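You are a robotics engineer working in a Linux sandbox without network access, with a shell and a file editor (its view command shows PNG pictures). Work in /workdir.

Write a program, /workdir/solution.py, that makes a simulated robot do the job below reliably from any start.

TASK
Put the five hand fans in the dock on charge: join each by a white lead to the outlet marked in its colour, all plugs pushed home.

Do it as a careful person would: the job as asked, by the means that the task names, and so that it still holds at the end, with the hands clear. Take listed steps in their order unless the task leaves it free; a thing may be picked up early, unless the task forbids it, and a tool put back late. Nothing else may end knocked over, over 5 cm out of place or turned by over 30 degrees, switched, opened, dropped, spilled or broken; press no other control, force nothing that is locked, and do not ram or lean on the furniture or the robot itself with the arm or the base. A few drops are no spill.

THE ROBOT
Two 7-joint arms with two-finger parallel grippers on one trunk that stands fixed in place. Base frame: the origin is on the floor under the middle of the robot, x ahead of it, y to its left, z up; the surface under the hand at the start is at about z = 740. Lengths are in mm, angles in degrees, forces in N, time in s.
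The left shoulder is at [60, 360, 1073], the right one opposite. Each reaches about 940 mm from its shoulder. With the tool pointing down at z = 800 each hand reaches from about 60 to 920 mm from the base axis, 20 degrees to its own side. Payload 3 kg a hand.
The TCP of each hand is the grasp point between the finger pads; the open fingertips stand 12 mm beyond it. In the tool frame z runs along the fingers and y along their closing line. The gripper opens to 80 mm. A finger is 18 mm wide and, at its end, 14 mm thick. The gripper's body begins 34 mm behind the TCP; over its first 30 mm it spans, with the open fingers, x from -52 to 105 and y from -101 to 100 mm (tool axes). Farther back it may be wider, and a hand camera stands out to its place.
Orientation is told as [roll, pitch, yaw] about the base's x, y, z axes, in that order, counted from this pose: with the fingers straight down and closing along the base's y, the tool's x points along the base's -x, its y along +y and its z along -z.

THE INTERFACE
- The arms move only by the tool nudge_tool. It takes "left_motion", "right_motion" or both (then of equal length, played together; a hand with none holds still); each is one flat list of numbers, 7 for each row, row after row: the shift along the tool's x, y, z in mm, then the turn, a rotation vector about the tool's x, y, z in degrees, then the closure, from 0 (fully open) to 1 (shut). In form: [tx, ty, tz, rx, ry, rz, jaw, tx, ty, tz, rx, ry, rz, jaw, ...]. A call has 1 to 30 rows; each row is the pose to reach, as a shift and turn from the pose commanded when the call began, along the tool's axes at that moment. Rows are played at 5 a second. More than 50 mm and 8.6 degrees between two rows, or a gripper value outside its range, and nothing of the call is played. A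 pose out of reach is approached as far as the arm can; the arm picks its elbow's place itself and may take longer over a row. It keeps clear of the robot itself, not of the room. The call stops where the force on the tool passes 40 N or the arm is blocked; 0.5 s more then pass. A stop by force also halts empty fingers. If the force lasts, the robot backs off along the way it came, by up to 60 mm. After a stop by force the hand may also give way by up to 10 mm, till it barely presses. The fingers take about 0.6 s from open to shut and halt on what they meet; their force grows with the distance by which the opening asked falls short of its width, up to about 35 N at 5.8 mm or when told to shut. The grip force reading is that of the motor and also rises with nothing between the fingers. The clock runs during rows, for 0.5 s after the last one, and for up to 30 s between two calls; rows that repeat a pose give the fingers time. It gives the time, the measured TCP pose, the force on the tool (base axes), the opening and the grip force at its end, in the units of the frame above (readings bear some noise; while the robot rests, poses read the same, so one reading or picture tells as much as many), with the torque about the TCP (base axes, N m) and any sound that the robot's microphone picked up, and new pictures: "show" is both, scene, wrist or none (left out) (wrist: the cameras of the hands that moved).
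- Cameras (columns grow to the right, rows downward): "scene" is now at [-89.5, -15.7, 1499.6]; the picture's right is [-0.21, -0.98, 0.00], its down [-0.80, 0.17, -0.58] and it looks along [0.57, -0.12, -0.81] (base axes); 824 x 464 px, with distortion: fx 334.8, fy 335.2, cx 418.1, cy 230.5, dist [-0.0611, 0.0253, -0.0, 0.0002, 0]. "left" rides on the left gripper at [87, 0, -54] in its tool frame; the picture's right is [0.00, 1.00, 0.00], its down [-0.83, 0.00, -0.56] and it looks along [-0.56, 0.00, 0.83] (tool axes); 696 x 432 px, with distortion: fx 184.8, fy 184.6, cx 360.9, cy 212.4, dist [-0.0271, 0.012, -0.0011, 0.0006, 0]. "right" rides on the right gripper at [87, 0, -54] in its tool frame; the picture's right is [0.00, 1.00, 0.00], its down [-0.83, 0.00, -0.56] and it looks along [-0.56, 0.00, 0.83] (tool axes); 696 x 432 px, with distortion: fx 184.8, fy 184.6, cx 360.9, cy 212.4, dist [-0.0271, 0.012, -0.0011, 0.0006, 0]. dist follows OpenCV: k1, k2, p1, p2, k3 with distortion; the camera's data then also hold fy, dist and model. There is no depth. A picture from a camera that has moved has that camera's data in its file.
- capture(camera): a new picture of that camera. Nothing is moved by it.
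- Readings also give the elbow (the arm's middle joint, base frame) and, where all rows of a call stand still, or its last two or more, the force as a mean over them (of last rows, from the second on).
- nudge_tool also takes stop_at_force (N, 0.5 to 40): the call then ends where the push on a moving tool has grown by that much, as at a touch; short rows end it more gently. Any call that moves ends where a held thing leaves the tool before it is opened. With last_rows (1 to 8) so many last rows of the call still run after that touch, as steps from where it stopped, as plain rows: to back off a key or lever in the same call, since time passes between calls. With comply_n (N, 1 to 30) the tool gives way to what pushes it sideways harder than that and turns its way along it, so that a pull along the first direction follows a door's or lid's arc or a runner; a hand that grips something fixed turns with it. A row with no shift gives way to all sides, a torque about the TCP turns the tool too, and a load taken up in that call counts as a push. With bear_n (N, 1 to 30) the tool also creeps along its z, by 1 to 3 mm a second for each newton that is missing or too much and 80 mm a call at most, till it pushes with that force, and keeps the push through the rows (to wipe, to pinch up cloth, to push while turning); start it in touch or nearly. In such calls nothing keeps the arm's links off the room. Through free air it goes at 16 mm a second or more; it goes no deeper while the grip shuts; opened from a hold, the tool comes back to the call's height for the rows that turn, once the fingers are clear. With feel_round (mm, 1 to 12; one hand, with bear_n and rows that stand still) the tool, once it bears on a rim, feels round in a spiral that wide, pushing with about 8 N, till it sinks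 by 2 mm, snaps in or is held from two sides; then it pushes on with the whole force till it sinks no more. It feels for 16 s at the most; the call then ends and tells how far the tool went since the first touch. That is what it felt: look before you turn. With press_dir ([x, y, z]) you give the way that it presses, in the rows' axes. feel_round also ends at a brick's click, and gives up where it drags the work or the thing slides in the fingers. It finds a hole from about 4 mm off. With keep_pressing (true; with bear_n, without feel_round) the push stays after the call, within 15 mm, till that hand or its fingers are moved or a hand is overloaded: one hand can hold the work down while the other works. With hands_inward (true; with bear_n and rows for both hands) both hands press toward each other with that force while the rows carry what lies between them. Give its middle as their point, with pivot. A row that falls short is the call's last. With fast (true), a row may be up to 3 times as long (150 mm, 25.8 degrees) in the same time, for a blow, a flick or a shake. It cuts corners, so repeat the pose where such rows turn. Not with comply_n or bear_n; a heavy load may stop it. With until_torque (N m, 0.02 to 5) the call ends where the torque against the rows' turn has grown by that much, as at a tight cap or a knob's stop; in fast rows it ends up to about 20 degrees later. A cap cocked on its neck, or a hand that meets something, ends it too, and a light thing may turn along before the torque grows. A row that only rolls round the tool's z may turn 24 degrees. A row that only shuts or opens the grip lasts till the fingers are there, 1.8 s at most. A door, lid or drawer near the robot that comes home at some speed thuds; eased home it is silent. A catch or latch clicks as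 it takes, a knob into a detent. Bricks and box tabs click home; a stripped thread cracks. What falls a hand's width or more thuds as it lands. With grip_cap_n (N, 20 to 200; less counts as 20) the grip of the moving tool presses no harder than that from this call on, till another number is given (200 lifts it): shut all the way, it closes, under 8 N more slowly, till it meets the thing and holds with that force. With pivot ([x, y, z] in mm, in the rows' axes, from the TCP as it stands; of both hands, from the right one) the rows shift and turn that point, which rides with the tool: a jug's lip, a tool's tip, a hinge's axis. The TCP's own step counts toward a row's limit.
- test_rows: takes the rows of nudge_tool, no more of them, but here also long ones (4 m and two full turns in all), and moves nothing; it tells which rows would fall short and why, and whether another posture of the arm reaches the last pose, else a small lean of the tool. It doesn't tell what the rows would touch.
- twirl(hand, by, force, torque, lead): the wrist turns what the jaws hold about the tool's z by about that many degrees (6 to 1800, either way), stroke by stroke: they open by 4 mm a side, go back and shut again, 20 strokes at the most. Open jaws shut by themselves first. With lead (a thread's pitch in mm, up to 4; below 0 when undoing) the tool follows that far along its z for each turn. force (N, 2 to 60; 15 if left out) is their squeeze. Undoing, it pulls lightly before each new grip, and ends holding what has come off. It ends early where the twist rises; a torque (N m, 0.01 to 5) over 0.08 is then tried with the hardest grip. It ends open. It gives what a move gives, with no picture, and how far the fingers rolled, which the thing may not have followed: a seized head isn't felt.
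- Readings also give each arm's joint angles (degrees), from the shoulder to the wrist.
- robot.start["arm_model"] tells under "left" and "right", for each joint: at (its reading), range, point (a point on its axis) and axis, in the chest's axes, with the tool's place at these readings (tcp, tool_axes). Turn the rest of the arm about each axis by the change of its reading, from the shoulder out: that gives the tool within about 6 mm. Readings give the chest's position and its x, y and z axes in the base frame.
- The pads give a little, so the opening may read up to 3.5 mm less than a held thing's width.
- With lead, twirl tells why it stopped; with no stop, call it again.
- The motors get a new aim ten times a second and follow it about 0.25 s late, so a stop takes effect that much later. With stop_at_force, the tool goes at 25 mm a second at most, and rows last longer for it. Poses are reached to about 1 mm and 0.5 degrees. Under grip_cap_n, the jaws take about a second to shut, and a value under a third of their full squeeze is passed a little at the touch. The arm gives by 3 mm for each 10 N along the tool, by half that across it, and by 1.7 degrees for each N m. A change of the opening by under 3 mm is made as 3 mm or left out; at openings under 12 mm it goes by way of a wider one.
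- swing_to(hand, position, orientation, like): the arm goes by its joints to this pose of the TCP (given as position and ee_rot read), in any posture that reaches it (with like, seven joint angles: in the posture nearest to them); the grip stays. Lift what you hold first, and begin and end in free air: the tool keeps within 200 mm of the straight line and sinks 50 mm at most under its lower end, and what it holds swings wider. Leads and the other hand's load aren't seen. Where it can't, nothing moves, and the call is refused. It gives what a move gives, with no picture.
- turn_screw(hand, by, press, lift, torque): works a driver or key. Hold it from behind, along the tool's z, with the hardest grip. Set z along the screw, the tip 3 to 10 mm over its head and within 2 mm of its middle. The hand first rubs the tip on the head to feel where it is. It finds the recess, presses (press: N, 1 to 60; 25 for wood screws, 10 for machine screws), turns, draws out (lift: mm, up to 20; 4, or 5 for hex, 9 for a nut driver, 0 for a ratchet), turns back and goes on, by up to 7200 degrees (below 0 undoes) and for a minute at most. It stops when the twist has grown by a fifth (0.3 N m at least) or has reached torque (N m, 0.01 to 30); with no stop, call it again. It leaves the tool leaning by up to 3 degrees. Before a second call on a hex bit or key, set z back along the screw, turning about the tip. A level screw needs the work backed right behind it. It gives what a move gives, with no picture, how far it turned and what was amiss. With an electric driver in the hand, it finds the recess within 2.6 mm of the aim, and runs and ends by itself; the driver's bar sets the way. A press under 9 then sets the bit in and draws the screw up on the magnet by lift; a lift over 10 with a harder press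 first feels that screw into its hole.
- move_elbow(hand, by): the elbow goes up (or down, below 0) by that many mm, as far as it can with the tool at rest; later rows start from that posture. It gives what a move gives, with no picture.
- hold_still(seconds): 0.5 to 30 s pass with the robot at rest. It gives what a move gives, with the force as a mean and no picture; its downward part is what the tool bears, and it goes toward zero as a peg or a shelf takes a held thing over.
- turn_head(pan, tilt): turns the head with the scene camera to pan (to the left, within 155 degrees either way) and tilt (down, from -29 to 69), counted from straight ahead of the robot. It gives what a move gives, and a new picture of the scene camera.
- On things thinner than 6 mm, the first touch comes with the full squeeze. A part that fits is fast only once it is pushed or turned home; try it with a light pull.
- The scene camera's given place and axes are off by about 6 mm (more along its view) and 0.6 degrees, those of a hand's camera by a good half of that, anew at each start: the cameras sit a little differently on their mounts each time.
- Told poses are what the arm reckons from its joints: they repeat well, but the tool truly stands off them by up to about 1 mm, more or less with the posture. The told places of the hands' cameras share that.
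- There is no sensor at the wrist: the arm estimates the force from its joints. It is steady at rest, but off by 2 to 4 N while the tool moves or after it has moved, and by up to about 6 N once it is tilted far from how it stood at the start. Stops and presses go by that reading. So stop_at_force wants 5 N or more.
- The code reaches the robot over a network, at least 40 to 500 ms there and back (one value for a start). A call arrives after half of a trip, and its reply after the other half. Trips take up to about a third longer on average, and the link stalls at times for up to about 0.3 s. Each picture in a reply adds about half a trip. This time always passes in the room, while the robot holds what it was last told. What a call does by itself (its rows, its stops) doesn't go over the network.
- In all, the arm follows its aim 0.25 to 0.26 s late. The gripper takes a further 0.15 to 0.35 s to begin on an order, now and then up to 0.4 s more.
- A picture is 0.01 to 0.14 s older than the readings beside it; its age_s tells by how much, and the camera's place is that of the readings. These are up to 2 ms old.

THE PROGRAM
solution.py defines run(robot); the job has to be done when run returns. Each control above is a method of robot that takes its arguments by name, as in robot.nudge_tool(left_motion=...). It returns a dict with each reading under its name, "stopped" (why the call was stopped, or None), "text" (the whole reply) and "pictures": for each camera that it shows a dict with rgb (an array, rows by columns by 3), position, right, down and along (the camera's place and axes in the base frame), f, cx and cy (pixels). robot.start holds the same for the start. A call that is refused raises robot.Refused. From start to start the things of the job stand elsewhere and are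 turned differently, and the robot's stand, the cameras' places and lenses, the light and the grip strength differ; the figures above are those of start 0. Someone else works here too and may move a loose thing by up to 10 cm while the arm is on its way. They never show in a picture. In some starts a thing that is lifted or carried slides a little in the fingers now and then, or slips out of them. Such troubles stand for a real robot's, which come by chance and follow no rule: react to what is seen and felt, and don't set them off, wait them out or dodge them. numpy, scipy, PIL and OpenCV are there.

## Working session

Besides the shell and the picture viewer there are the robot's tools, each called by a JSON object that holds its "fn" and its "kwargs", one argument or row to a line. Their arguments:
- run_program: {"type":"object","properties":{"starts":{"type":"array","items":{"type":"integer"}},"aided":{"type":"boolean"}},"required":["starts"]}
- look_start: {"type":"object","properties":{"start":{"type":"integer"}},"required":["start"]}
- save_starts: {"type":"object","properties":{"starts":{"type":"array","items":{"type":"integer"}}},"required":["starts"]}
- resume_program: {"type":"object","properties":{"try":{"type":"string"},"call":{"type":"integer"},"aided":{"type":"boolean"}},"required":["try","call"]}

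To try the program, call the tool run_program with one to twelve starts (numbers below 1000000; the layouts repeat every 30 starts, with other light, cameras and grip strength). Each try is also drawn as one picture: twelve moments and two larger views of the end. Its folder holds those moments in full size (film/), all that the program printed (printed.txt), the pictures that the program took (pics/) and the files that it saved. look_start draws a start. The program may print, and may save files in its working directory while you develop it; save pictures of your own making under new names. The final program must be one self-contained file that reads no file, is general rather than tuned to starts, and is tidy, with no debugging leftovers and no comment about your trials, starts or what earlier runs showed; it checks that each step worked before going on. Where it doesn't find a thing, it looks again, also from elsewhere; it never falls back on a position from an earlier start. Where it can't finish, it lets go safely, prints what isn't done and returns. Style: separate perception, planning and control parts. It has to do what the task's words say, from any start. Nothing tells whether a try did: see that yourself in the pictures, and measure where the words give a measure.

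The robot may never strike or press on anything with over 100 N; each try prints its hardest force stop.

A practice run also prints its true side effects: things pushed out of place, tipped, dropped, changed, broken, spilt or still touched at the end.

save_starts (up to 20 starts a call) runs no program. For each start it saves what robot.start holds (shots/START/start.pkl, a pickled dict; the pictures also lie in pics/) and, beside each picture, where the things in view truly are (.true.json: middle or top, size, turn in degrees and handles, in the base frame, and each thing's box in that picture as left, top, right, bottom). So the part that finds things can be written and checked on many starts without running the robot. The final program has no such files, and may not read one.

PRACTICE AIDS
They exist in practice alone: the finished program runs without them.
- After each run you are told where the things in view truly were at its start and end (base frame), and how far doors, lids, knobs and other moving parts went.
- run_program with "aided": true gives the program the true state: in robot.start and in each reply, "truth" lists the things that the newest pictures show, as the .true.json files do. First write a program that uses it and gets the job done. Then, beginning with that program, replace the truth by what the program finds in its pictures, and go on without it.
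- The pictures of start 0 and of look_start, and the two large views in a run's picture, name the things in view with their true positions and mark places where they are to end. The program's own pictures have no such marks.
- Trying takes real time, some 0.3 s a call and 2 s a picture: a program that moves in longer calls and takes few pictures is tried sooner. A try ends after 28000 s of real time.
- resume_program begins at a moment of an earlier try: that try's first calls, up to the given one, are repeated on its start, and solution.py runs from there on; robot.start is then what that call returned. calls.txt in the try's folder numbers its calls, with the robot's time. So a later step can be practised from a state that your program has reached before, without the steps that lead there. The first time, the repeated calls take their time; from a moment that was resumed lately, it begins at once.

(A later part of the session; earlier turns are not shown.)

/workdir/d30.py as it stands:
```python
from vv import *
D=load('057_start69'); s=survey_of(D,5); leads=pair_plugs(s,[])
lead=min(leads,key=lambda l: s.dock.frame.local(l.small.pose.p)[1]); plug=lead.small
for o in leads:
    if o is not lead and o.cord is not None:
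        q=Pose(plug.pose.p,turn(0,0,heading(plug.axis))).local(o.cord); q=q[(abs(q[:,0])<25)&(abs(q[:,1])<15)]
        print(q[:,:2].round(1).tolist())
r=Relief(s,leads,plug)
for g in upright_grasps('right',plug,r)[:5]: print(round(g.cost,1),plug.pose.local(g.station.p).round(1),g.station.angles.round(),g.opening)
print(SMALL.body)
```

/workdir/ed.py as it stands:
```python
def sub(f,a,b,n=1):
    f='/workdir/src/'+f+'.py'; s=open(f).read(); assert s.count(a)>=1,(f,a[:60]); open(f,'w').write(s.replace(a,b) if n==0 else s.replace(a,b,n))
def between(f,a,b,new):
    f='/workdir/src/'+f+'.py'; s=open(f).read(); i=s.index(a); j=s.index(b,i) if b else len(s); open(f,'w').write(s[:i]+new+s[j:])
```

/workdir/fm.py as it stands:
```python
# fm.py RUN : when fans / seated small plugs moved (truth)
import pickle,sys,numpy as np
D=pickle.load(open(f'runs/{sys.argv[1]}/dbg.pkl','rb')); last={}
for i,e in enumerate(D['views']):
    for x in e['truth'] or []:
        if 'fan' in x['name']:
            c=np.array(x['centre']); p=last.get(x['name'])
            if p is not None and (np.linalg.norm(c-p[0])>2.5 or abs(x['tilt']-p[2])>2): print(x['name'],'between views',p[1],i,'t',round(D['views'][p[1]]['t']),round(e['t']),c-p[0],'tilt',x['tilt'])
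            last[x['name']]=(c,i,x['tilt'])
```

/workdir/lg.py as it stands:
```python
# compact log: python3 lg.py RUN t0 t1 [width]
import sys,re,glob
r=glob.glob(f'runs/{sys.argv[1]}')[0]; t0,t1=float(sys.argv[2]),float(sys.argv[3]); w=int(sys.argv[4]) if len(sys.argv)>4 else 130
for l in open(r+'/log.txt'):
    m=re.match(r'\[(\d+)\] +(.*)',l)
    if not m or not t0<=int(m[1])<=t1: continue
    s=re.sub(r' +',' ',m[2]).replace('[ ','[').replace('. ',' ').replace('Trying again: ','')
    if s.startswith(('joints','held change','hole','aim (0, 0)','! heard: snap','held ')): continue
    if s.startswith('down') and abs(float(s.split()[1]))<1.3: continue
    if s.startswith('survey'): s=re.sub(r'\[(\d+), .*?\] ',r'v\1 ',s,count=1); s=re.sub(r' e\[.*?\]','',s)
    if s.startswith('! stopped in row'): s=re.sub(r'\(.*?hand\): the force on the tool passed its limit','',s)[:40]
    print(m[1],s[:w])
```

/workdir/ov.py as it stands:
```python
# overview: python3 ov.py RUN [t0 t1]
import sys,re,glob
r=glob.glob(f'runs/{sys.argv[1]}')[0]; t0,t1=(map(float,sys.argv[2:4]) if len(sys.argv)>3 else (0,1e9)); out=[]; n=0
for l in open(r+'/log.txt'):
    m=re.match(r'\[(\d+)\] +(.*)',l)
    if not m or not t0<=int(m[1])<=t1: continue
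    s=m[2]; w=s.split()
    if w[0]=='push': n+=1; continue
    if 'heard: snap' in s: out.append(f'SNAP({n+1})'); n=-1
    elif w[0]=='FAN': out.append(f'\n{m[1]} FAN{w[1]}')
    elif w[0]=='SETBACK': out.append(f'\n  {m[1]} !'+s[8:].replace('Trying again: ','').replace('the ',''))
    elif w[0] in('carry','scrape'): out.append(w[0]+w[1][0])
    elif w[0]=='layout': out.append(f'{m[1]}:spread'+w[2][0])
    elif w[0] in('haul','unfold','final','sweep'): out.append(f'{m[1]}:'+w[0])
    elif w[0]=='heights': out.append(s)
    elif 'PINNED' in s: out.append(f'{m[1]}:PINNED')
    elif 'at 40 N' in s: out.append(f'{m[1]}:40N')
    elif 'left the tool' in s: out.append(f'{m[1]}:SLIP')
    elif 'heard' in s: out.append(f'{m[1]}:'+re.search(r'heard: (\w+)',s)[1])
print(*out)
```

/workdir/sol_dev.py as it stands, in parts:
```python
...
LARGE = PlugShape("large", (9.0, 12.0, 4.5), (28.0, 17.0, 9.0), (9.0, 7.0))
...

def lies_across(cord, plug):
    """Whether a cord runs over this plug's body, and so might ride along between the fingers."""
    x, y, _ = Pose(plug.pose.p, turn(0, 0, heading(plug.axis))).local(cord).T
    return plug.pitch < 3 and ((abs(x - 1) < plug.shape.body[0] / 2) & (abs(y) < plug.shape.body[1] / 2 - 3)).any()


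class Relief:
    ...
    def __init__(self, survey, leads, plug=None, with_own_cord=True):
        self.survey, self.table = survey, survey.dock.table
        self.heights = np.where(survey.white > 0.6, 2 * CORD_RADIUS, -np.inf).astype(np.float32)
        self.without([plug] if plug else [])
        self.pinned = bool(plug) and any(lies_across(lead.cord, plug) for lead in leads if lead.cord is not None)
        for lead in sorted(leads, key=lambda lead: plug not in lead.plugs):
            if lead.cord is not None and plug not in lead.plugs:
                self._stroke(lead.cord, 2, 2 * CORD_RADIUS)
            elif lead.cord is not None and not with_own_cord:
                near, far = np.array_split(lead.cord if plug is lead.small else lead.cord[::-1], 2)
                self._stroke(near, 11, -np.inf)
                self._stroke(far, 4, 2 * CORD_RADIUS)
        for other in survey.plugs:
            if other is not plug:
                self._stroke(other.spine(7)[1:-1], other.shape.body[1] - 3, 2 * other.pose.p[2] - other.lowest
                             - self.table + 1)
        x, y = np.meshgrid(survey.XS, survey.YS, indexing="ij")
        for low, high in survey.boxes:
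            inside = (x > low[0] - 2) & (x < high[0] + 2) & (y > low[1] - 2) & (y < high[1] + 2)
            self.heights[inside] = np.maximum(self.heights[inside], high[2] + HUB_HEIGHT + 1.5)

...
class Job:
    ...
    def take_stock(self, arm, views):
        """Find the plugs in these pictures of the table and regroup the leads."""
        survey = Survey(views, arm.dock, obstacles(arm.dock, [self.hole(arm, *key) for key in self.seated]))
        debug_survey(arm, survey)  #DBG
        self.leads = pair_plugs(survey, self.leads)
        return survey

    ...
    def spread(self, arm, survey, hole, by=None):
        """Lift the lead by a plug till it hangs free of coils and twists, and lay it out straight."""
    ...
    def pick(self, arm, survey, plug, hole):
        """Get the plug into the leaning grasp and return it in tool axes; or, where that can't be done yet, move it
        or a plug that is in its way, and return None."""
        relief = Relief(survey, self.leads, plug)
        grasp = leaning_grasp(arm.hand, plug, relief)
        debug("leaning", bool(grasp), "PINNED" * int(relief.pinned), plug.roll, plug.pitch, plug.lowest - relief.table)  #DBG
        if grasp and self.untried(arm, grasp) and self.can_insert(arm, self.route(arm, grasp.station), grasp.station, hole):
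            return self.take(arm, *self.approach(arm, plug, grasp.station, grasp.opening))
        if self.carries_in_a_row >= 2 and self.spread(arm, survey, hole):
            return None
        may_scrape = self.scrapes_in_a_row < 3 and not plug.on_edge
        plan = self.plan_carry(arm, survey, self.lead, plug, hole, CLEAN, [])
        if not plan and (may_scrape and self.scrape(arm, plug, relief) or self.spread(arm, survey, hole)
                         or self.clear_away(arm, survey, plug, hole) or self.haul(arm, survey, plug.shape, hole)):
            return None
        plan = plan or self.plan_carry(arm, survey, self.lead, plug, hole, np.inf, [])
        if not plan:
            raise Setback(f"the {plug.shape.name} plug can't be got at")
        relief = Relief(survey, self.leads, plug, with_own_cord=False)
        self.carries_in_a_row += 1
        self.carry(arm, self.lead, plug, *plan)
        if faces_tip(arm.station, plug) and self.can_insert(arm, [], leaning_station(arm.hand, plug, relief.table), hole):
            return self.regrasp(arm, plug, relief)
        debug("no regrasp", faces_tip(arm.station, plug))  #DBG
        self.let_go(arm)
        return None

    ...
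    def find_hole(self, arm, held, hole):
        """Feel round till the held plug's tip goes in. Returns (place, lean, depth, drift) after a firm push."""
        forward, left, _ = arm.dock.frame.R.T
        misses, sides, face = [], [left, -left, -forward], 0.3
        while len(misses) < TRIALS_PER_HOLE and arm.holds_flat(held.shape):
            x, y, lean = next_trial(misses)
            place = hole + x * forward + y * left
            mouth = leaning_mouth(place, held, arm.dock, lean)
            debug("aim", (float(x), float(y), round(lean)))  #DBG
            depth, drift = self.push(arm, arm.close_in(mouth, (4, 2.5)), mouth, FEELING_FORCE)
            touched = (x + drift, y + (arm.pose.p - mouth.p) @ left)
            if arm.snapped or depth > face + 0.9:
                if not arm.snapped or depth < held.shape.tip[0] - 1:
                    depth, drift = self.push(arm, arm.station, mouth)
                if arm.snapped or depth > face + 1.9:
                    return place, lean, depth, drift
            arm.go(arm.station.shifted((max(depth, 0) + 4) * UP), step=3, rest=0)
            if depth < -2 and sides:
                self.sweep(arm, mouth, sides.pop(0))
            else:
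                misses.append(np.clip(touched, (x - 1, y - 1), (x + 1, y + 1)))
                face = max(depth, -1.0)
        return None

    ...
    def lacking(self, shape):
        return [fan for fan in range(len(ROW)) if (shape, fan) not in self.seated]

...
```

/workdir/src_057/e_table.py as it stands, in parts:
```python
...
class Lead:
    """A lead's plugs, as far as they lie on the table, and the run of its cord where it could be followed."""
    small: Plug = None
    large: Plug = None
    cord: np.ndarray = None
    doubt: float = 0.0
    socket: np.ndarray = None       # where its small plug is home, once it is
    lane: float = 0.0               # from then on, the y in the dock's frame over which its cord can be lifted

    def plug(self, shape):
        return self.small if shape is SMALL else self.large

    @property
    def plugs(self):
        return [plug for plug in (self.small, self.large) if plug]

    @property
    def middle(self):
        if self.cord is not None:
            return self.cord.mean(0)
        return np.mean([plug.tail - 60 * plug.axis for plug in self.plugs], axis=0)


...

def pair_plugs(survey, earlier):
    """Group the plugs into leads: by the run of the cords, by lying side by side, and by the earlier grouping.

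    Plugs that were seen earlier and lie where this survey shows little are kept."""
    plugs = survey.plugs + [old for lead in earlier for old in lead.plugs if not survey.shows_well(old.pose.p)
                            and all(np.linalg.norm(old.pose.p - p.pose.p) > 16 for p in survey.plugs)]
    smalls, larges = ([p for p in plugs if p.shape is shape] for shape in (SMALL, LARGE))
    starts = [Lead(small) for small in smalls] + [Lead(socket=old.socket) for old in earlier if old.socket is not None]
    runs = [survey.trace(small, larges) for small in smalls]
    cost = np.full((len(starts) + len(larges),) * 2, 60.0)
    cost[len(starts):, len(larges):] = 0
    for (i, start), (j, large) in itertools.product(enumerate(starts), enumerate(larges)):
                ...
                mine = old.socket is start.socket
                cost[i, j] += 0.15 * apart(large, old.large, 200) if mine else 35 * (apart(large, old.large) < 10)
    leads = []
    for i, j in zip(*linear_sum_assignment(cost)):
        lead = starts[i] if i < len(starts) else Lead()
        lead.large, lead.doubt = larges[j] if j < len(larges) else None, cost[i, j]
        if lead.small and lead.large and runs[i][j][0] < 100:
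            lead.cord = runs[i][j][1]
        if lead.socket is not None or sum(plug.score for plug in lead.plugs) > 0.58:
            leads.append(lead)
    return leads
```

```bash
cd /workdir && cat > e1.py <<'EOF'
from ed import *
sub('f_plan','''def lies_across(cord, plug):
    """Whether a cord runs over this plug's body, and so might ride along between the fingers."""''','''def clings(cord, plug):
    """Whether a cord runs over or against this plug's body, and so might ride along between the fingers."""''')
sub('f_plan','(abs(y) < plug.shape.body[1] / 2 - 3)).any()','(abs(y) < plug.shape.body[1] / 2 + 3)).any()')
sub('f_plan','any(lies_across(lead.cord, plug)','any(clings(lead.cord, plug)')
sub('e_table','''def pair_plugs(survey, earlier):
    """Group the plugs into leads: by the run of the cords, by lying side by side, and by the earlier grouping.

    Plugs that were seen earlier and lie where this survey shows little are kept."""''','''def pair_plugs(survey, earlier, count):
    """Group the plugs into leads: by the run of the cords, by lying side by side, and by the earlier grouping.

    Plugs that were seen earlier and lie where this survey shows little are kept. A doubtful plug on its own is
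    taken for a lead only if there are fewer than count without it."""''')
between('e_table','''        if lead.socket is not None or sum(plug.score''',None,'''        if lead.socket is not None or lead.plugs:
            leads.append(lead)
    leads.sort(key=lambda lead: -lead.certainty)
    return [lead for k, lead in enumerate(leads) if k < count or lead.certainty > 0.58]
''')
sub('e_table','''    @property
    def middle(self):''','''    @property
    def certainty(self):
        return sum(plug.score for plug in self.plugs) + (self.socket is not None)

    @property
    def middle(self):''')
sub('h_job','pair_plugs(survey, self.leads)','pair_plugs(survey, self.leads, len(self.lacking(LARGE)))')
sub('h_job','''        if self.carries_in_a_row >= 2 and self.spread(arm, survey, hole):''','''        partly_hidden = len(self.lead.plugs) < 2      # its other plug may hang over the table's edge
        if (partly_hidden or self.carries_in_a_row >= 2) and self.spread(arm, survey, hole):''')
sub('h_job','if depth < -2 and sides:','if depth < -1.3 and sides:')
EOF
python3 e1.py && tail -12 src/e_table.py && python3 build.py && sed -i 's/pair_plugs(s,\[\])/pair_plugs(s,[],3)/' d30.py && python3 d30.py && python3 build.py out && cp -r src src_058
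```

```text
                mine = old.socket is start.socket
                cost[i, j] += 0.15 * apart(large, old.large, 200) if mine else 35 * (apart(large, old.large) < 10)
    leads = []
    for i, j in zip(*linear_sum_assignment(cost)):
        lead = starts[i] if i < len(starts) else Lead()
        lead.large, lead.doubt = larges[j] if j < len(larges) else None, cost[i, j]
        if lead.small and lead.large and runs[i][j][0] < 100:
            lead.cord = runs[i][j][1]
        if lead.socket is not None or lead.plugs:
            leads.append(lead)
    leads.sort(key=lambda lead: -lead.certainty)
    return [lead for k, lead in enumerate(leads) if k < count or lead.certainty > 0.58]
[[-19.0, 11.7], [-13.0, 11.8], [-7.0, 11.9], [-1.0, 10.0], [5.1, 8.1], [11.1, 8.3], [17.1, 8.4], [23.1, 8.5]]
[]
9.3 [ 0.   0.  10.9] [-91.  15.   0.] 23.0
10.0 [-5.   0.  10.9] [-91.  15.   0.] 23.0
10.3 [ 0.   0.  10.9] [-91.  15.   0.] 19.0
10.4 [ 0.   0.  10.9] [-91. -15.   0.] 23.0
11.0 [-5.   0.  10.9] [-91.  15.   0.] 19.0
(24.0, 13.0, 7.5)
```

{"fn": "run_program", "kwargs": {
  "starts": [121,123,124,125,126,127,128,129,130,131,132,134],
  "aided": true
}}

```text
start 121: the program ran to its end; ended at 1174 s after 649 calls; force stops 0; side effects: none; picture: runs/058_start121/film.png
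truly, at the start (base frame, mm): white lead middle [512.0, 276.0, 742.0]; large plug middle [489.0, 167.0, 744.0], turned 178.0 degrees; small plug middle [527.0, 166.0, 744.0], turned 178.0 degrees; white lead middle [392.0, 355.0, 742.0]; large plug middle [431.0, 252.0, 744.0], turned -149.0 degrees; small plug middle [464.0, 271.0, 744.0], turned -149.0 degrees; white lead middle [457.0, 0.0, 742.0]; large plug middle [414.0, 100.0, 744.0], turned 19.0 degrees; small plug middle [450.0, 113.0, 744.0], turned 19.0 degrees; white lead middle [508.0, -308.0, 742.0]; large plug middle [488.0, -199.0, 744.0], turned 0.0 degrees; small plug middle [526.0, -198.0, 744.0], turned 0.0 degrees; white lead middle [434.0, -386.0, 742.0]; large plug middle [406.0, -278.0, 744.0], turned 5.0 degrees; small plug middle [444.0, -275.0, 744.0], turned 5.0 degrees; yellow hand fan middle [647.0, 210.0, 769.0], turned -90.0 degrees
truly, at the end (base frame, mm): white lead middle [618.0, 117.0, 808.0]; large plug middle [521.0, 35.0, 788.0], turned -89.0 degrees; small plug middle [637.0, 210.0, 794.0], turned 91.0 degrees; white lead middle [590.0, 137.0, 797.0]; large plug middle [520.0, 80.0, 788.0], turned 91.0 degrees; small plug middle [637.0, 99.0, 794.0], turned 91.0 degrees; white lead middle [598.0, -69.0, 808.0]; large plug middle [521.0, -10.0, 788.0], turned 91.0 degrees; small plug middle [638.0, -10.0, 794.0], turned 90.0 degrees; white lead middle [608.0, -144.0, 819.0]; large plug middle [521.0, -55.0, 788.0], turned -90.0 degrees; small plug middle [637.0, -230.0, 794.0], turned 90.0 degrees; white lead middle [599.0, -157.0, 797.0]; large plug middle [520.0, -100.0, 788.0], turned 90.0 degrees; small plug middle [638.0, -120.0, 794.0], turned 89.0 degrees
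seated 10 setbacks 1

start 123: the program ran to its end; ended at 3963 s after 2197 calls; force stops 1, the hardest at 40 N; side effects: charging purple fan on the floor; charging lead5 a on the floor; charging lead5 b on the floor; picture: runs/058_start123/film.png
truly, at the start (base frame, mm): white lead middle [569.0, 341.0, 742.0]; large plug middle [580.0, 231.0, 744.0], turned -164.0 degrees; small plug middle [616.0, 241.0, 744.0], turned -164.0 degrees; white lead middle [506.0, 342.0, 742.0]; large plug middle [501.0, 232.0, 744.0], turned -172.0 degrees; small plug middle [539.0, 237.0, 744.0], turned -172.0 degrees; white lead middle [509.0, 6.0, 742.0]; large plug middle [496.0, 117.0, 744.0], turned -3.0 degrees; small plug middle [534.0, 115.0, 744.0], turned -3.0 degrees; white lead middle [618.0, -271.0, 742.0]; large plug middle [582.0, -166.0, 744.0], turned 9.0 degrees; small plug middle [619.0, -160.0, 744.0], turned 9.0 degrees; white lead middle [463.0, -270.0, 742.0]; large plug middle [504.0, -167.0, 744.0], turned -32.0 degrees; small plug middle [537.0, -187.0, 744.0], turned -32.0 degrees; yellow hand fan middle [747.0, 260.0, 769.0], turned -90.0 degrees
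truly, at the end (base frame, mm): white lead middle [667.0, 205.0, 808.0]; large plug middle [620.0, 85.0, 788.0], turned 90.0 degrees; small plug middle [738.0, 259.0, 794.0], turned 92.0 degrees; white lead middle [684.0, 186.0, 795.0]; large plug middle [620.0, 130.0, 788.0], turned 90.0 degrees; small plug middle [737.0, 150.0, 794.0], turned 91.0 degrees; white lead middle [698.0, 23.0, 774.0]; large plug middle [658.0, 183.0, 760.0], turned 158.0 degrees; small plug middle [661.0, -58.0, 758.0], turned -157.0 degrees; white lead middle [693.0, -100.0, 794.0]; large plug middle [620.0, -5.0, 788.0], turned -90.0 degrees; small plug middle [736.0, -180.0, 794.0], turned 89.0 degrees; white lead middle [344.0, 406.0, 91.0]; large plug middle [342.0, 544.0, 8.0], turned -14.0 degrees
seated 6 setbacks 31

start 124: the program ran to its end; ended at 1279 s after 730 calls; force stops 0; side effects: none; picture: runs/058_start124/film.png
truly, at the start (base frame, mm): white lead middle [640.0, 327.0, 742.0]; large plug middle [582.0, 233.0, 744.0], turned 158.0 degrees; small plug middle [617.0, 218.0, 744.0], turned 158.0 degrees; white lead middle [522.0, 249.0, 742.0]; large plug middle [542.0, 140.0, 744.0], turned -160.0 degrees; small plug middle [578.0, 153.0, 744.0], turned -160.0 degrees; white lead middle [480.0, -22.0, 742.0]; large plug middle [488.0, 89.0, 744.0], turned -14.0 degrees; small plug middle [525.0, 79.0, 744.0], turned -14.0 degrees; white lead middle [567.0, -345.0, 742.0]; large plug middle [586.0, -234.0, 744.0], turned -22.0 degrees; small plug middle [620.0, -249.0, 744.0], turned -24.0 degrees; white lead middle [514.0, -277.0, 742.0]; large plug middle [520.0, -166.0, 744.0], turned -9.0 degrees; small plug middle [555.0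, -175.0, 744.0], turned -21.0 degrees; yellow hand fan middle [747.0, 210.0, 769.0], turned -90.0 degrees
truly, at the end (base frame, mm): white lead middle [711.0, 122.0, 825.0]; large plug middle [621.0, 35.0, 788.0], turned -90.0 degrees; small plug middle [736.0, 209.0, 794.0], turned 90.0 degrees; white lead middle [689.0, 137.0, 797.0]; large plug middle [620.0, 80.0, 788.0], turned 90.0 degrees; small plug middle [737.0, 99.0, 794.0], turned 91.0 degrees; white lead middle [664.0, -43.0, 811.0]; large plug middle [620.0, -10.0, 788.0], turned 90.0 degrees; small plug middle [738.0, -11.0, 794.0], turned 91.0 degrees; white lead middle [668.0, -175.0, 810.0]; large plug middle [620.0, -55.0, 788.0], turned 91.0 degrees; small plug middle [738.0, -230.0, 794.0], turned 89.0 degrees; white lead middle [692.0, -157.0, 799.0]; large plug middle [620.0, -100.0, 788.0], turned 89.0 degrees; small plug middle [737.0, -120.0, 794.0], turned 89.0 degrees
seated 10 setbacks 2

start 125: the program ran to its end; ended at 1365 s after 668 calls; force stops 0; side effects: none; picture: runs/058_start125/film.png
truly, at the start (base frame, mm): white lead middle [455.0, 226.0, 742.0]; large plug middle [426.0, 119.0, 744.0], turned 175.0 degrees; small plug middle [464.0, 116.0, 744.0], turned 175.0 degrees; white lead middle [334.0, 199.0, 742.0]; large plug middle [347.0, 89.0, 744.0], turned -164.0 degrees; small plug middle [383.0, 100.0, 744.0], turned -164.0 degrees; white lead middle [380.0, -138.0, 742.0]; large plug middle [361.0, -60.0, 744.0], turned 25.0 degrees; small plug middle [395.0, -44.0, 744.0], turned 25.0 degrees; white lead middle [482.0, -354.0, 742.0]; large plug middle [434.0, -262.0, 744.0], turned 33.0 degrees; small plug middle [466.0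, -241.0, 744.0], turned 33.0 degrees; white lead middle [352.0, -325.0, 742.0]; large plug middle [351.0, -214.0, 745.0], turned -9.0 degrees; small plug middle [388.0, -220.0, 744.0], turned -9.0 degrees; orange hand fan middle [597.0, -280.0, 769.0], turned -90.0 degrees
truly, at the end (base frame, mm): white lead middle [549.0, 82.0, 804.0]; large plug middle [470.0, -15.0, 788.0], turned -90.0 degrees; small plug middle [588.0, 160.0, 794.0], turned 91.0 degrees; white lead middle [535.0, 88.0, 797.0]; large plug middle [470.0, 30.0, 788.0], turned 91.0 degrees; small plug middle [586.0, 50.0, 794.0], turned 91.0 degrees; white lead middle [546.0, -116.0, 805.0]; large plug middle [471.0, -60.0, 788.0], turned 90.0 degrees; small plug middle [587.0, -60.0, 794.0], turned 89.0 degrees; white lead middle [541.0, -198.0, 809.0]; large plug middle [471.0, -105.0, 788.0], turned -90.0 degrees; small plug middle [588.0, -280.0, 794.0], turned 90.0 degrees; white lead middle [531.0, -165.0, 804.0]; large plug middle [469.0, -150.0, 788.0], turned -90.0 degrees; small plug middle [588.0, -170.0, 794.0], turned 90.0 degrees
seated 10 setbacks 1

start 126: the program ran to its end; ended at 2342 s after 1223 calls; force stops 1, the hardest at 40 N; side effects: none; picture: runs/058_start126/film.png
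truly, at the start (base frame, mm): white lead middle [433.0, 317.0, 742.0]; large plug middle [421.0, 207.0, 744.0], turned -176.0 degrees; small plug middle [459.0, 209.0, 744.0], turned -176.0 degrees; white lead middle [325.0, 308.0, 742.0]; large plug middle [335.0, 198.0, 744.0], turned -165.0 degrees; small plug middle [372.0, 207.0, 744.0], turned -165.0 degrees; white lead middle [347.0, -8.0, 742.0]; large plug middle [351.0, 103.0, 744.0], turned -12.0 degrees; small plug middle [388.0, 95.0, 744.0], turned -12.0 degrees; white lead middle [414.0, -222.0, 742.0]; large plug middle [392.0, -113.0, 744.0], turned 1.0 degrees; small plug middle [430.0, -112.0, 744.0], turned 1.0 degrees; white lead middle [324.0, -283.0, 742.0]; large plug middle [336.0, -173.0, 744.0], turned -16.0 degrees; small plug middle [373.0, -183.0, 744.0], turned -16.0 degrees; orange hand fan middle [597.0, -180.0, 769.0], turned -90.0 degrees
truly, at the end (base frame, mm): white lead middle [517.0, 203.0, 809.0]; large plug middle [471.0, 85.0, 788.0], turned 89.0 degrees; small plug middle [587.0, 261.0, 794.0], turned 91.0 degrees; white lead middle [534.0, 188.0, 796.0]; large plug middle [469.0, 130.0, 788.0], turned 90.0 degrees; small plug middle [588.0, 150.0, 794.0], turned 92.0 degrees; white lead middle [566.0, -1.0, 802.0]; large plug middle [470.0, 40.0, 788.0], turned 90.0 degrees; small plug middle [587.0, 39.0, 794.0], turned 89.0 degrees; white lead middle [515.0, -118.0, 800.0]; large plug middle [470.0, -5.0, 788.0], turned 90.0 degrees; small plug middle [581.0, -175.0, 797.0], turned 88.0 degrees; white lead middle [549.0, -122.0, 825.0]; large plug middle [470.0, -50.0, 788.0], turned 89.0 degrees; small plug middle [586.0, -71.0, 794.0], turned 88.0 degrees
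seated 10 setbacks 1

start 127: the program ran to its end; ended at 2929 s after 1463 calls; force stops 0; side effects: none; picture: runs/058_start127/film.png
truly, at the start (base frame, mm): white lead middle [513.0, 221.0, 742.0]; large plug middle [476.0, 120.0, 744.0], turned 163.0 degrees; small plug middle [512.0, 109.0, 744.0], turned 163.0 degrees; white lead middle [418.0, 218.0, 742.0]; large plug middle [399.0, 109.0, 744.0], turned 180.0 degrees; small plug middle [437.0, 109.0, 744.0], turned 180.0 degrees; white lead middle [421.0, -83.0, 742.0]; large plug middle [422.0, 28.0, 744.0], turned -10.0 degrees; small plug middle [459.0, 22.0, 744.0], turned -11.0 degrees; white lead middle [520.0, -389.0, 742.0]; large plug middle [480.0, -285.0, 744.0], turned 11.0 degrees; small plug middle [518.0, -278.0, 744.0], turned 11.0 degrees; white lead middle [420.0, -358.0, 742.0]; large plug middle [390.0, -251.0, 744.0], turned 6.0 degrees; small plug middle [428.0, -247.0, 744.0], turned 6.0 degrees; blue hand fan middle [647.0, 50.0, 769.0], turned -90.0 degrees
truly, at the end (base frame, mm): white lead middle [568.0, 109.0, 798.0]; large plug middle [520.0, -15.0, 788.0], turned 90.0 degrees; small plug middle [638.0, 159.0, 794.0], turned 92.0 degrees; white lead middle [585.0, 88.0, 791.0]; large plug middle [522.0, 30.0, 788.0], turned 90.0 degrees; small plug middle [638.0, 49.0, 794.0], turned 91.0 degrees; white lead middle [559.0, -108.0, 835.0]; large plug middle [520.0, -60.0, 788.0], turned 90.0 degrees; small plug middle [635.0, -61.0, 794.0], turned -90.0 degrees; white lead middle [616.0, -154.0, 829.0]; large plug middle [521.0, -105.0, 788.0], turned -91.0 degrees; small plug middle [638.0, -279.0, 794.0], turned 90.0 degrees; white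 lead middle [584.0, -209.0, 799.0]; large plug middle [520.0, -150.0, 788.0], turned 90.0 degrees; small plug middle [637.0, -169.0, 794.0], turned 89.0 degrees
seated 10 setbacks 4

start 128: the program ran to its end; ended at 1589 s after 927 calls; force stops 1, the hardest at 40 N; side effects: none; picture: runs/058_start128/film.png
truly, at the start (base frame, mm): white lead middle [411.0, 353.0, 742.0]; large plug middle [384.0, 246.0, 744.0], turned 176.0 degrees; small plug middle [422.0, 243.0, 744.0], turned 176.0 degrees; white lead middle [330.0, 402.0, 742.0]; large plug middle [310.0, 294.0, 744.0], turned 180.0 degrees; small plug middle [348.0, 293.0, 744.0], turned 180.0 degrees; white lead middle [332.0, 69.0, 742.0]; large plug middle [302.0, 176.0, 744.0], turned 6.0 degrees; small plug middle [340.0, 180.0, 744.0], turned 6.0 degrees; white lead middle [399.0, -238.0, 743.0]; large plug middle [386.0, -132.0, 744.0], turned -4.0 degrees; small plug middle [424.0, -126.0, 744.0], turned -6.0 degrees; white lead middle [360.0, -320.0, 743.0]; large plug middle [315.0, -213.0, 744.0], turned 14.0 degrees; small plug middle [360.0, -214.0, 744.0], turned 16.0 degrees; orange hand fan middle [547.0, -180.0, 769.0], turned -90.0 degrees
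truly, at the end (base frame, mm): white lead middle [465.0, 198.0, 808.0]; large plug middle [420.0, 85.0, 788.0], turned 90.0 degrees; small plug middle [538.0, 260.0, 794.0], turned 92.0 degrees; white lead middle [483.0, 187.0, 795.0]; large plug middle [419.0, 130.0, 788.0], turned 90.0 degrees; small plug middle [537.0, 150.0, 794.0], turned 91.0 degrees; white lead middle [502.0, -4.0, 800.0]; large plug middle [420.0, 40.0, 788.0], turned 89.0 degrees; small plug middle [538.0, 40.0, 794.0], turned 90.0 degrees; white lead middle [504.0, -98.0, 807.0]; large plug middle [421.0, -5.0, 788.0], turned -89.0 degrees; small plug middle [538.0, -180.0, 794.0], turned 90.0 degrees; white lead middle [490.0, -107.0, 799.0]; large plug middle [420.0, -50.0, 788.0], turned 90.0 degrees; small plug middle [536.0, -70.0, 794.0], turned 89.0 degrees; yellow hand fan middle [547.0, 260.0, 769.0], turned -90.0 degrees
seated 10 setbacks 1

start 129: the program ran to its end; ended at 1093 s after 622 calls; force stops 1, the hardest at 40 N; side effects: none; picture: runs/058_start129/film.png
truly, at the start (base frame, mm): white lead middle [500.0, 242.0, 743.0]; large plug middle [479.0, 133.0, 744.0], turned 179.0 degrees; small plug middle [517.0, 133.0, 744.0], turned -179.0 degrees; white lead middle [452.0, 257.0, 742.0]; large plug middle [392.0, 164.0, 744.0], turned 157.0 degrees; small plug middle [427.0, 149.0, 744.0], turned 159.0 degrees; white lead middle [409.0, -111.0, 742.0]; large plug middle [416.0, 0.0, 744.0], turned -14.0 degrees; small plug middle [453.0, -9.0, 744.0], turned -14.0 degrees; white lead middle [458.0, -322.0, 742.0]; large plug middle [445.0, -212.0, 744.0], turned -3.0 degrees; small plug middle [482.0, -214.0, 744.0], turned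 -3.0 degrees; white lead middle [426.0, -410.0, 743.0]; large plug middle [409.0, -301.0, 744.0], turned -1.0 degrees; small plug middle [447.0, -301.0, 744.0], turned -2.0 degrees; yellow hand fan middle [647.0, 160.0, 769.0], turned -90.0 degrees
truly, at the end (base frame, mm): white lead middle [566.0, 104.0, 810.0]; large plug middle [520.0, -15.0, 788.0], turned 92.0 degrees; small plug middle [638.0, 160.0, 794.0], turned 92.0 degrees; white lead middle [586.0, 86.0, 796.0]; large plug middle [519.0, 30.0, 788.0], turned 89.0 degrees; small plug middle [638.0, 50.0, 794.0], turned 90.0 degrees; white lead middle [598.0, -118.0, 807.0]; large plug middle [520.0, -60.0, 788.0], turned 90.0 degrees; small plug middle [637.0, -60.0, 794.0], turned 89.0 degrees; white lead middle [569.0, -219.0, 806.0]; large plug middle [520.0, -105.0, 788.0], turned 91.0 degrees; small plug middle [636.0, -280.0, 794.0], turned 88.0 degrees; white lead middle [600.0, -110.0, 806.0]; large plug middle [521.0, -150.0, 788.0], turned -89.0 degrees; small plug middle [636.0, -171.0, 794.0], turned 90.0 degrees
seated 10 setbacks 0

start 130: the program ran to its end; ended at 1132 s after 674 calls; force stops 0; side effects: none; picture: runs/058_start130/film.png
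truly, at the start (base frame, mm): white lead middle [519.0, 273.0, 742.0]; large plug middle [477.0, 171.0, 744.0], turned 168.0 degrees; small plug middle [514.0, 162.0, 744.0], turned 168.0 degrees; white lead middle [414.0, 269.0, 742.0]; large plug middle [398.0, 159.0, 744.0], turned -178.0 degrees; small plug middle [436.0, 160.0, 744.0], turned -178.0 degrees; white lead middle [430.0, -151.0, 742.0]; large plug middle [416.0, -67.0, 744.0], turned 12.0 degrees; small plug middle [453.0, -59.0, 744.0], turned 12.0 degrees; white lead middle [508.0, -365.0, 743.0]; large plug middle [485.0, -265.0, 745.0], turned -6.0 degrees; small plug middle [515.0, -249.0, 744.0], turned 3.0 degrees; white lead middle [452.0, -328.0, 742.0]; large plug middle [398.0, -230.0, 744.0], turned 21.0 degrees; small plug middle [432.0, -220.0, 744.0], turned 17.0 degrees; yellow hand fan middle [647.0, 160.0, 769.0], turned -90.0 degrees
truly, at the end (base frame, mm): white lead middle [606.0, 71.0, 820.0]; large plug middle [520.0, -15.0, 788.0], turned -90.0 degrees; small plug middle [637.0, 160.0, 794.0], turned 90.0 degrees; white lead middle [588.0, 88.0, 797.0]; large plug middle [521.0, 30.0, 788.0], turned 90.0 degrees; small plug middle [636.0, 50.0, 794.0], turned 91.0 degrees; white lead middle [593.0, -19.0, 789.0]; large plug middle [521.0, -60.0, 788.0], turned -90.0 degrees; small plug middle [638.0, -60.0, 794.0], turned 89.0 degrees; white lead middle [616.0, -175.0, 810.0]; large plug middle [521.0, -105.0, 788.0], turned -91.0 degrees; small plug middle [637.0, -280.0, 794.0], turned 90.0 degrees; white lead middle [586.0, -166.0, 805.0]; large plug middle [520.0, -150.0, 788.0], turned -89.0 degrees; small plug middle [637.0, -170.0, 794.0], turned 90.0 degrees
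seated 10 setbacks 1

start 131: the program ran to its end; ended at 2464 s after 1188 calls; force stops 0; side effects: none; picture: runs/058_start131/film.png
truly, at the start (base frame, mm): white lead middle [548.0, 311.0, 742.0]; large plug middle [523.0, 202.0, 744.0], turned -178.0 degrees; small plug middle [561.0, 202.0, 744.0], turned -178.0 degrees; white lead middle [445.0, 406.0, 742.0]; large plug middle [479.0, 300.0, 744.0], turned -152.0 degrees; small plug middle [513.0, 318.0, 744.0], turned -152.0 degrees; white lead middle [455.0, 22.0, 742.0]; large plug middle [441.0, 132.0, 744.0], turned -2.0 degrees; small plug middle [479.0, 131.0, 744.0], turned -2.0 degrees; white lead middle [528.0, -257.0, 742.0]; large plug middle [529.0, -146.0, 744.0], turned -9.0 degrees; small plug middle [566.0, -152.0, 744.0], turned -11.0 degrees; white lead middle [483.0, -325.0, 743.0]; large plug middle [447.0, -215.0, 744.0], turned 12.0 degrees; small plug middle [473.0, -221.0, 744.0], turned 19.0 degrees; orange hand fan middle [697.0, -180.0, 769.0], turned -90.0 degrees
truly, at the end (base frame, mm): white lead middle [654.0, 177.0, 805.0]; large plug middle [570.0, 85.0, 788.0], turned -90.0 degrees; small plug middle [688.0, 261.0, 794.0], turned 91.0 degrees; white lead middle [638.0, 187.0, 797.0]; large plug middle [571.0, 129.0, 788.0], turned 91.0 degrees; small plug middle [687.0, 150.0, 794.0], turned 92.0 degrees; white lead middle [641.0, -17.0, 810.0]; large plug middle [570.0, 40.0, 788.0], turned 89.0 degrees; small plug middle [688.0, 40.0, 794.0], turned 89.0 degrees; white lead middle [623.0, -121.0, 809.0]; large plug middle [571.0, -5.0, 788.0], turned 90.0 degrees; small plug middle [687.0, -179.0, 794.0], turned 89.0 degrees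; white lead middle [650.0, -8.0, 811.0]; large plug middle [570.0, -50.0, 788.0], turned -89.0 degrees; small plug middle [687.0, -69.0, 794.0], turned 90.0 degrees
seated 10 setbacks 4

start 132: the program ran to its end; ended at 2003 s after 1062 calls; force stops 4, the hardest at 40 N; side effects: none; picture: runs/058_start132/film.png
truly, at the start (base frame, mm): white lead middle [578.0, 284.0, 743.0]; large plug middle [528.0, 185.0, 745.0], turned 164.0 degrees; small plug middle [567.0, 173.0, 744.0], turned 163.0 degrees; white lead middle [528.0, 189.0, 742.0]; large plug middle [446.0, 114.0, 744.0], turned 142.0 degrees; small plug middle [476.0, 91.0, 744.0], turned 143.0 degrees; white lead middle [478.0, -186.0, 742.0]; large plug middle [459.0, -87.0, 744.0], turned 21.0 degrees; small plug middle [494.0, -73.0, 744.0], turned 21.0 degrees; white lead middle [534.0, -313.0, 742.0]; large plug middle [497.0, -207.0, 744.0], turned 4.0 degrees; small plug middle [535.0, -204.0, 744.0], turned 3.0 degrees; white lead middle [481.0, -422.0, 742.0]; large plug middle [456.0, -314.0, 744.0], turned 3.0 degrees; small plug middle [494.0, -312.0, 744.0], turned 3.0 degrees; yellow hand fan middle [697.0, 160.0, 769.0], turned -90.0 degrees
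truly, at the end (base frame, mm): white lead middle [650.0, 84.0, 803.0]; large plug middle [572.0, -15.0, 788.0], turned -89.0 degrees; small plug middle [687.0, 160.0, 794.0], turned 91.0 degrees; white lead middle [637.0, 87.0, 796.0]; large plug middle [569.0, 30.0, 788.0], turned 90.0 degrees; small plug middle [688.0, 49.0, 794.0], turned 91.0 degrees; white lead middle [638.0, -122.0, 807.0]; large plug middle [570.0, -60.0, 788.0], turned 89.0 degrees; small plug middle [687.0, -59.0, 794.0], turned 90.0 degrees; white lead middle [621.0, -218.0, 810.0]; large plug middle [570.0, -105.0, 788.0], turned 91.0 degrees; small plug middle [686.0, -280.0, 794.0], turned 88.0 degrees; white lead middle [642.0, -141.0, 808.0]; large plug middle [571.0, -150.0, 788.0], turned -89.0 degrees; small plug middle [686.0, -170.0, 794.0], turned 87.0 degrees
seated 10 setbacks 5

start 134: the program ran to its end; ended at 1253 s after 632 calls; force stops 0; side effects: none; picture: runs/058_start134/film.png
truly, at the start (base frame, mm): white lead middle [501.0, 303.0, 742.0]; large plug middle [490.0, 192.0, 744.0], turned -175.0 degrees; small plug middle [527.0, 195.0, 744.0], turned -175.0 degrees; white lead middle [433.0, 287.0, 742.0]; large plug middle [387.0, 186.0, 744.0], turned 165.0 degrees; small plug middle [424.0, 176.0, 744.0], turned 165.0 degrees; white lead middle [413.0, -44.0, 742.0]; large plug middle [384.0, 64.0, 744.0], turned 5.0 degrees; small plug middle [422.0, 67.0, 744.0], turned 5.0 degrees; white lead middle [513.0, -295.0, 742.0]; large plug middle [481.0, -191.0, 744.0], turned 13.0 degrees; small plug middle [518.0, -182.0, 744.0], turned 13.0 degrees; white lead middle [440.0, -382.0, 742.0]; large plug middle [389.0,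 -283.0, 744.0], turned 17.0 degrees; small plug middle [426.0, -271.0, 744.0], turned 17.0 degrees; orange hand fan middle [647.0, -230.0, 769.0], turned -90.0 degrees
truly, at the end (base frame, mm): white lead middle [607.0, 120.0, 821.0]; large plug middle [521.0, 35.0, 788.0], turned -90.0 degrees; small plug middle [638.0, 210.0, 794.0], turned 90.0 degrees; white lead middle [588.0, 137.0, 797.0]; large plug middle [520.0, 80.0, 788.0], turned 90.0 degrees; small plug middle [637.0, 100.0, 794.0], turned 91.0 degrees; white lead middle [591.0, -7.0, 815.0]; large plug middle [521.0, -10.0, 788.0], turned -90.0 degrees; small plug middle [637.0, -9.0, 794.0], turned 89.0 degrees; white lead middle [567.0, -176.0, 811.0]; large plug middle [521.0, -55.0, 789.0], turned 89.0 degrees; small plug middle [637.0, -230.0, 794.0], turned 89.0 degrees; white lead middle [589.0, -157.0, 798.0]; large plug middle [520.0, -100.0, 788.0], turned 90.0 degrees; small plug middle [636.0, -119.0, 794.0], turned 89.0 degrees
seated 10 setbacks 0
```

```bash
cd /workdir; for s in 123 126 127 131 132; do echo "== $s"; python3 ov.py 058_start$s | cut -c1-330; done
```

```text
== 123

75 FAN2 carrys 192:sweep 202:sweep 212:sweep 
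  310 !small plug didn't go into its hole. carrys 
  393 !fingers didn't shut cleanly on small plug. 418:spreadl carrys 
  559 !fingers didn't shut cleanly on small plug. 
  610 !fingers didn't shut cleanly on small plug. carrys 694:spreadl 
  807 !fingers didn't shut cleanly on small plug. carrys 
  876 !fingers didn't shut cleanly on small plug. carrys 
  1015 !small plug didn't go into its hole. 1022:thud 1036:spreads carrys carrys 1220:spreadl 
1273 FAN1 SNAP(34) carryl carryl SNAP(2) 
1506 FAN3 carrys SNAP(2) carryl SNAP(4) 
1700 FAN0 SNAP(2) carryl carryl SNAP(2) 
1910 FAN4 carrys SNAP(2) carryl carryl SNAP(2) 2200:final 
2234 FAN2 
  2264 !small plug isn't in sight. 2289:spreadl 2334:thud 2354:spreads 2384:pop 2417:final 
  2417 !The large plug of fan 4 from left has come out. 
  2417 !The small plug of fan 4 from left has come out. carrys carrys 
  2535 !small plug isn't in sight. 2590:spreadl 
  2656 !small plug isn't in sight. 2686:spreadl 
  2756 !small plug isn't in sight. 2817:haul 
  2865 !small plug isn't in sight. 2925:haul 2938:40N 3014:haul 3087:final 
3121 FAN2 carrys 3216:spreadl 
  3345 !small plug didn't go into its hole. 3365:spreadl carrys 
  3506 !small plug didn't go into its hole. 
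  3552 !small plug isn't in sight. 
  3594 !no lead is in sight. 
  3630 !no lead is in sight. 
  3661 !no lead is in sight. 
  3688 !no lead is in sight. 
3699 FAN3 
  3717 !no lead is in sight. 
  3746 !no lead is in sight. 
  3774 !no lead is in sight. 
  3811 !no lead is in sight. 
  3841 !no lead is in sight. 
  3870 !no lead is in sight. 3898:final 
3931 FAN2 
3931 FAN3 3957:final 
  3962 !Not done: small plug for fan 3 from left isn't home. 
  3962 !Not done: small plug for fan 4 from left isn't home. 
  3962 !Not done: large plug for fan 3 from left isn't home. 
  3962 !Not done: large plug for fan 4 from left isn't home.
== 126

82 FAN2 carrys carrys SNAP(3) carryl SNAP(2) 
354 FAN1 SNAP(2) carryl SNAP(2) 
525 FAN3 carrys SNAP(3) carryl carryl carryl carryl carryl carryl carryl carryl carryl carryl carryl carryl carryl carryl 
1446 FAN0 carrys SNAP(2) 1592:haul 1618:40N 1658:haul SNAP(2) 
1781 FAN4 carrys SNAP(4) SNAP(2) 1992:final 
2028 FAN3 carryl 2114:haul 
  2174 !large plug isn't in sight. 2221:haul SNAP(2) 2336:final
== 127

79 FAN2 117:spreadl carrys 
  231 !fingers didn't shut cleanly on small plug. 250:PINNED 250:spreadl 319:spreads SNAP(3) carryl carryl carryl carryl carryl carryl carryl carryl carryl carryl carryl carryl carryl carryl 
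  1289 !left arm didn't get through. 
1292 FAN1 SNAP(2) 
  1388 !large plug isn't in sight. carryl SNAP(2) 
1500 FAN3 SNAP(3) carryl carryl SNAP(2) 
1748 FAN0 carrys SNAP(2) carryl SNAP(2) 
1931 FAN4 1951:spreadl SNAP(2) carryl SNAP(2) 2193:final 
2227 FAN2 carryl carryl carryl carryl carryl carryl carryl 
  2648 !fingers didn't shut cleanly on large plug. 2690:haul 2733:haul 2790:thud carryl SNAP(10) 2924:final
== 131

85 FAN2 carrys SNAP(3) 
  235 !large plug isn't in sight. 300:haul carryl carryl SNAP(4) 
504 FAN1 carrys SNAP(3) carryl carryl SNAP(2) 
788 FAN3 811:haul heights 5.48 2.91 
  1136 !small plug didn't go into its hole. SNAP(32) 
  1261 !large plug isn't in sight. carryl carryl SNAP(2) 
1431 FAN0 carrys SNAP(3) SNAP(2) 
1649 FAN4 carrys SNAP(2) carryl carryl carryl carryl carryl carryl carryl 
  2215 !large plug isn't in sight. carryl carryl carryl SNAP(2) 2458:final
== 132

75 FAN2 carrys SNAP(2) carryl SNAP(2) 
276 FAN1 SNAP(3) carryl carryl SNAP(2) 
518 FAN3 carrys SNAP(2) 
  627 !large plug isn't in sight. 684:haul carryl 
  762 !right arm didn't get through. carryl 815:40N 815:40N 
  815 !right arm didn't get through. carryl carryl carryl carryl carryl carryl carryl carryl carryl carryl SNAP(5) 
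1506 FAN0 carrys SNAP(1) SNAP(3) 
1662 FAN4 carrys SNAP(5) carryl 1813:40N 1813:40N 
  1813 !right arm didn't get through. carryl carryl 1914:40N 1914:40N 
  1914 !right arm didn't get through. SNAP(2) 1999:final
```

```bash
cd /workdir && python3 fm.py 058_start126; python3 lg.py 058_start126 640 1000 170 | grep -v -E "aim|push|held|hole|down|ease|lane|tether|out of reach" | head -70
```

```text
653 survey 7 v70 5 plugs; l[368 -100 749.] h-176 r90 p-0 s0.43 tilt71
653 leads [-10,167 -48,165 d13c] [-39,-151 -77,-152 d19c] *[- -101,-140 d54]
653 leaning False 89.98 -0.04 0.52
653 carry large 0.0 [368 -100 755.6] [4.5 0 0 ] [327.6 10.1 744.3] -15.0
667 close 75 l[370 -100 749.] h-177 r90 p-0 s0.54 e[1.3 4.1 -0.2] tilt71
674 grip 8.4
687 caged 76 l[330 10 749.] h165 r90 p0 s0.72 e[-0.1 0.2 0.4] tilt93
709 survey 8 v77 5 plugs; l[329 10 749.] h164 r90 p-0 s0.71 tilt87
709 leads *[- -140,-30 d19] [-11,167 -49,165 d12c] [-39,-151 -77,-152 d15c]
709 leaning False 89.92 -0.02 0.49
709 carry large 0.0 [329.5 9.6 755.5] [-15.7 0 0 ] [337.6 -184.9 744.3] -0.0
722 close 82 l[329 10 749.] h164 r90 p-0 s0.71 e[0.6 0.2 0.2] tilt87
730 grip 8.4
745 caged 83 l[338 -185 749.] h-175 r90 p0 s0.76 e[0.8 -0.8 0.3] tilt90
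766 survey 9 v84 5 plugs; l[338 -185 749.] h-175 r90 p0 s0.72 tilt90
766 leads *[- -131,-225 d19] [-39,-151 -77,-152 d89] [-11,168 -49,165 d13c]
766 leaning False 89.96 0.01 0.46
766 carry large 0.0 [338.2 -185.3 755.5] [4.7 0 0 ] [327.6 -19.9 744.3] -15.0
784 close 89 l[338 -185 749.] h-175 r90 p0 s0.72 e[1.2 -0.8 0.4] tilt90
790 grip 8.4
804 caged 90 l[329 -21 749.] h167 r90 p0 s0.76 e[0.9 0.2 0.3] tilt93
826 survey 10 v91 5 plugs; l[330 -23 749.] h157 r90 p-0 s0.67 tilt82
826 leads *[- -140,-62 d24] [-39,-151 -77,-152 d16c] [-11,168 -49,165 d15c]
826 leaning False 89.99 -0.07 0.49
826 carry large 0.0 [329.6 -22.6 755.5] [-22.5 0 0 ] [327.6 -154.9 744.3] -0.0
843 close 96 l[330 -23 749.] h158 r90 p-0 s0.55 e[-0.2 1.2 0.7] tilt82
850 grip 8.4
864 caged 97 l[326 -155 749.] h-177 r90 p0 s0.75 e[-1.5 -0.8 0.3] tilt90
886 survey 11 v98 5 plugs; l[328 -155 749.] h-177 r90 p0 s0.73 tilt90
886 leads *[- -142,-195 d18] [-39,-151 -77,-152 d87] [-11,168 -49,165 d12c]
886 leaning False 90.0 0.01 0.47
886 carry large 0.0 [327.6 -155.4 755.5] [3.4 0 0 ] [327.6 10.1 744.3] -15.0
901 close 103 l[328 -155 749.] h-177 r90 p0 s0.73 e[0.5 -0.8 0.5] tilt90
908 grip 8.4
922 caged 104 l[329 9 749.] h162 r90 p-0 s0.77 e[-0 0.2 0.3] tilt92
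943 survey 12 v105 5 plugs; l[329 9 749.] h162 r90 p0 s0.70 tilt89
943 leads *[- -140,-31 d21] [-11,167 -49,165 d13c] [-39,-151 -77,-152 d16c]
943 leaning False 89.92 0.0 0.48
943 carry large 0.0 [329 9 755.5] [-18.5 0 0 ] [337.6 -184.9 744.3] -0.0
958 close 110 l[329 9 749.] h162 r90 p0 s0.70 e[-0 0.2 0 ] tilt89
965 grip 8.4
979 caged 111 l[335 -185 749.] h-172 r90 p0 s0.76 e[0.1 -0.8 -0.3] tilt90
```

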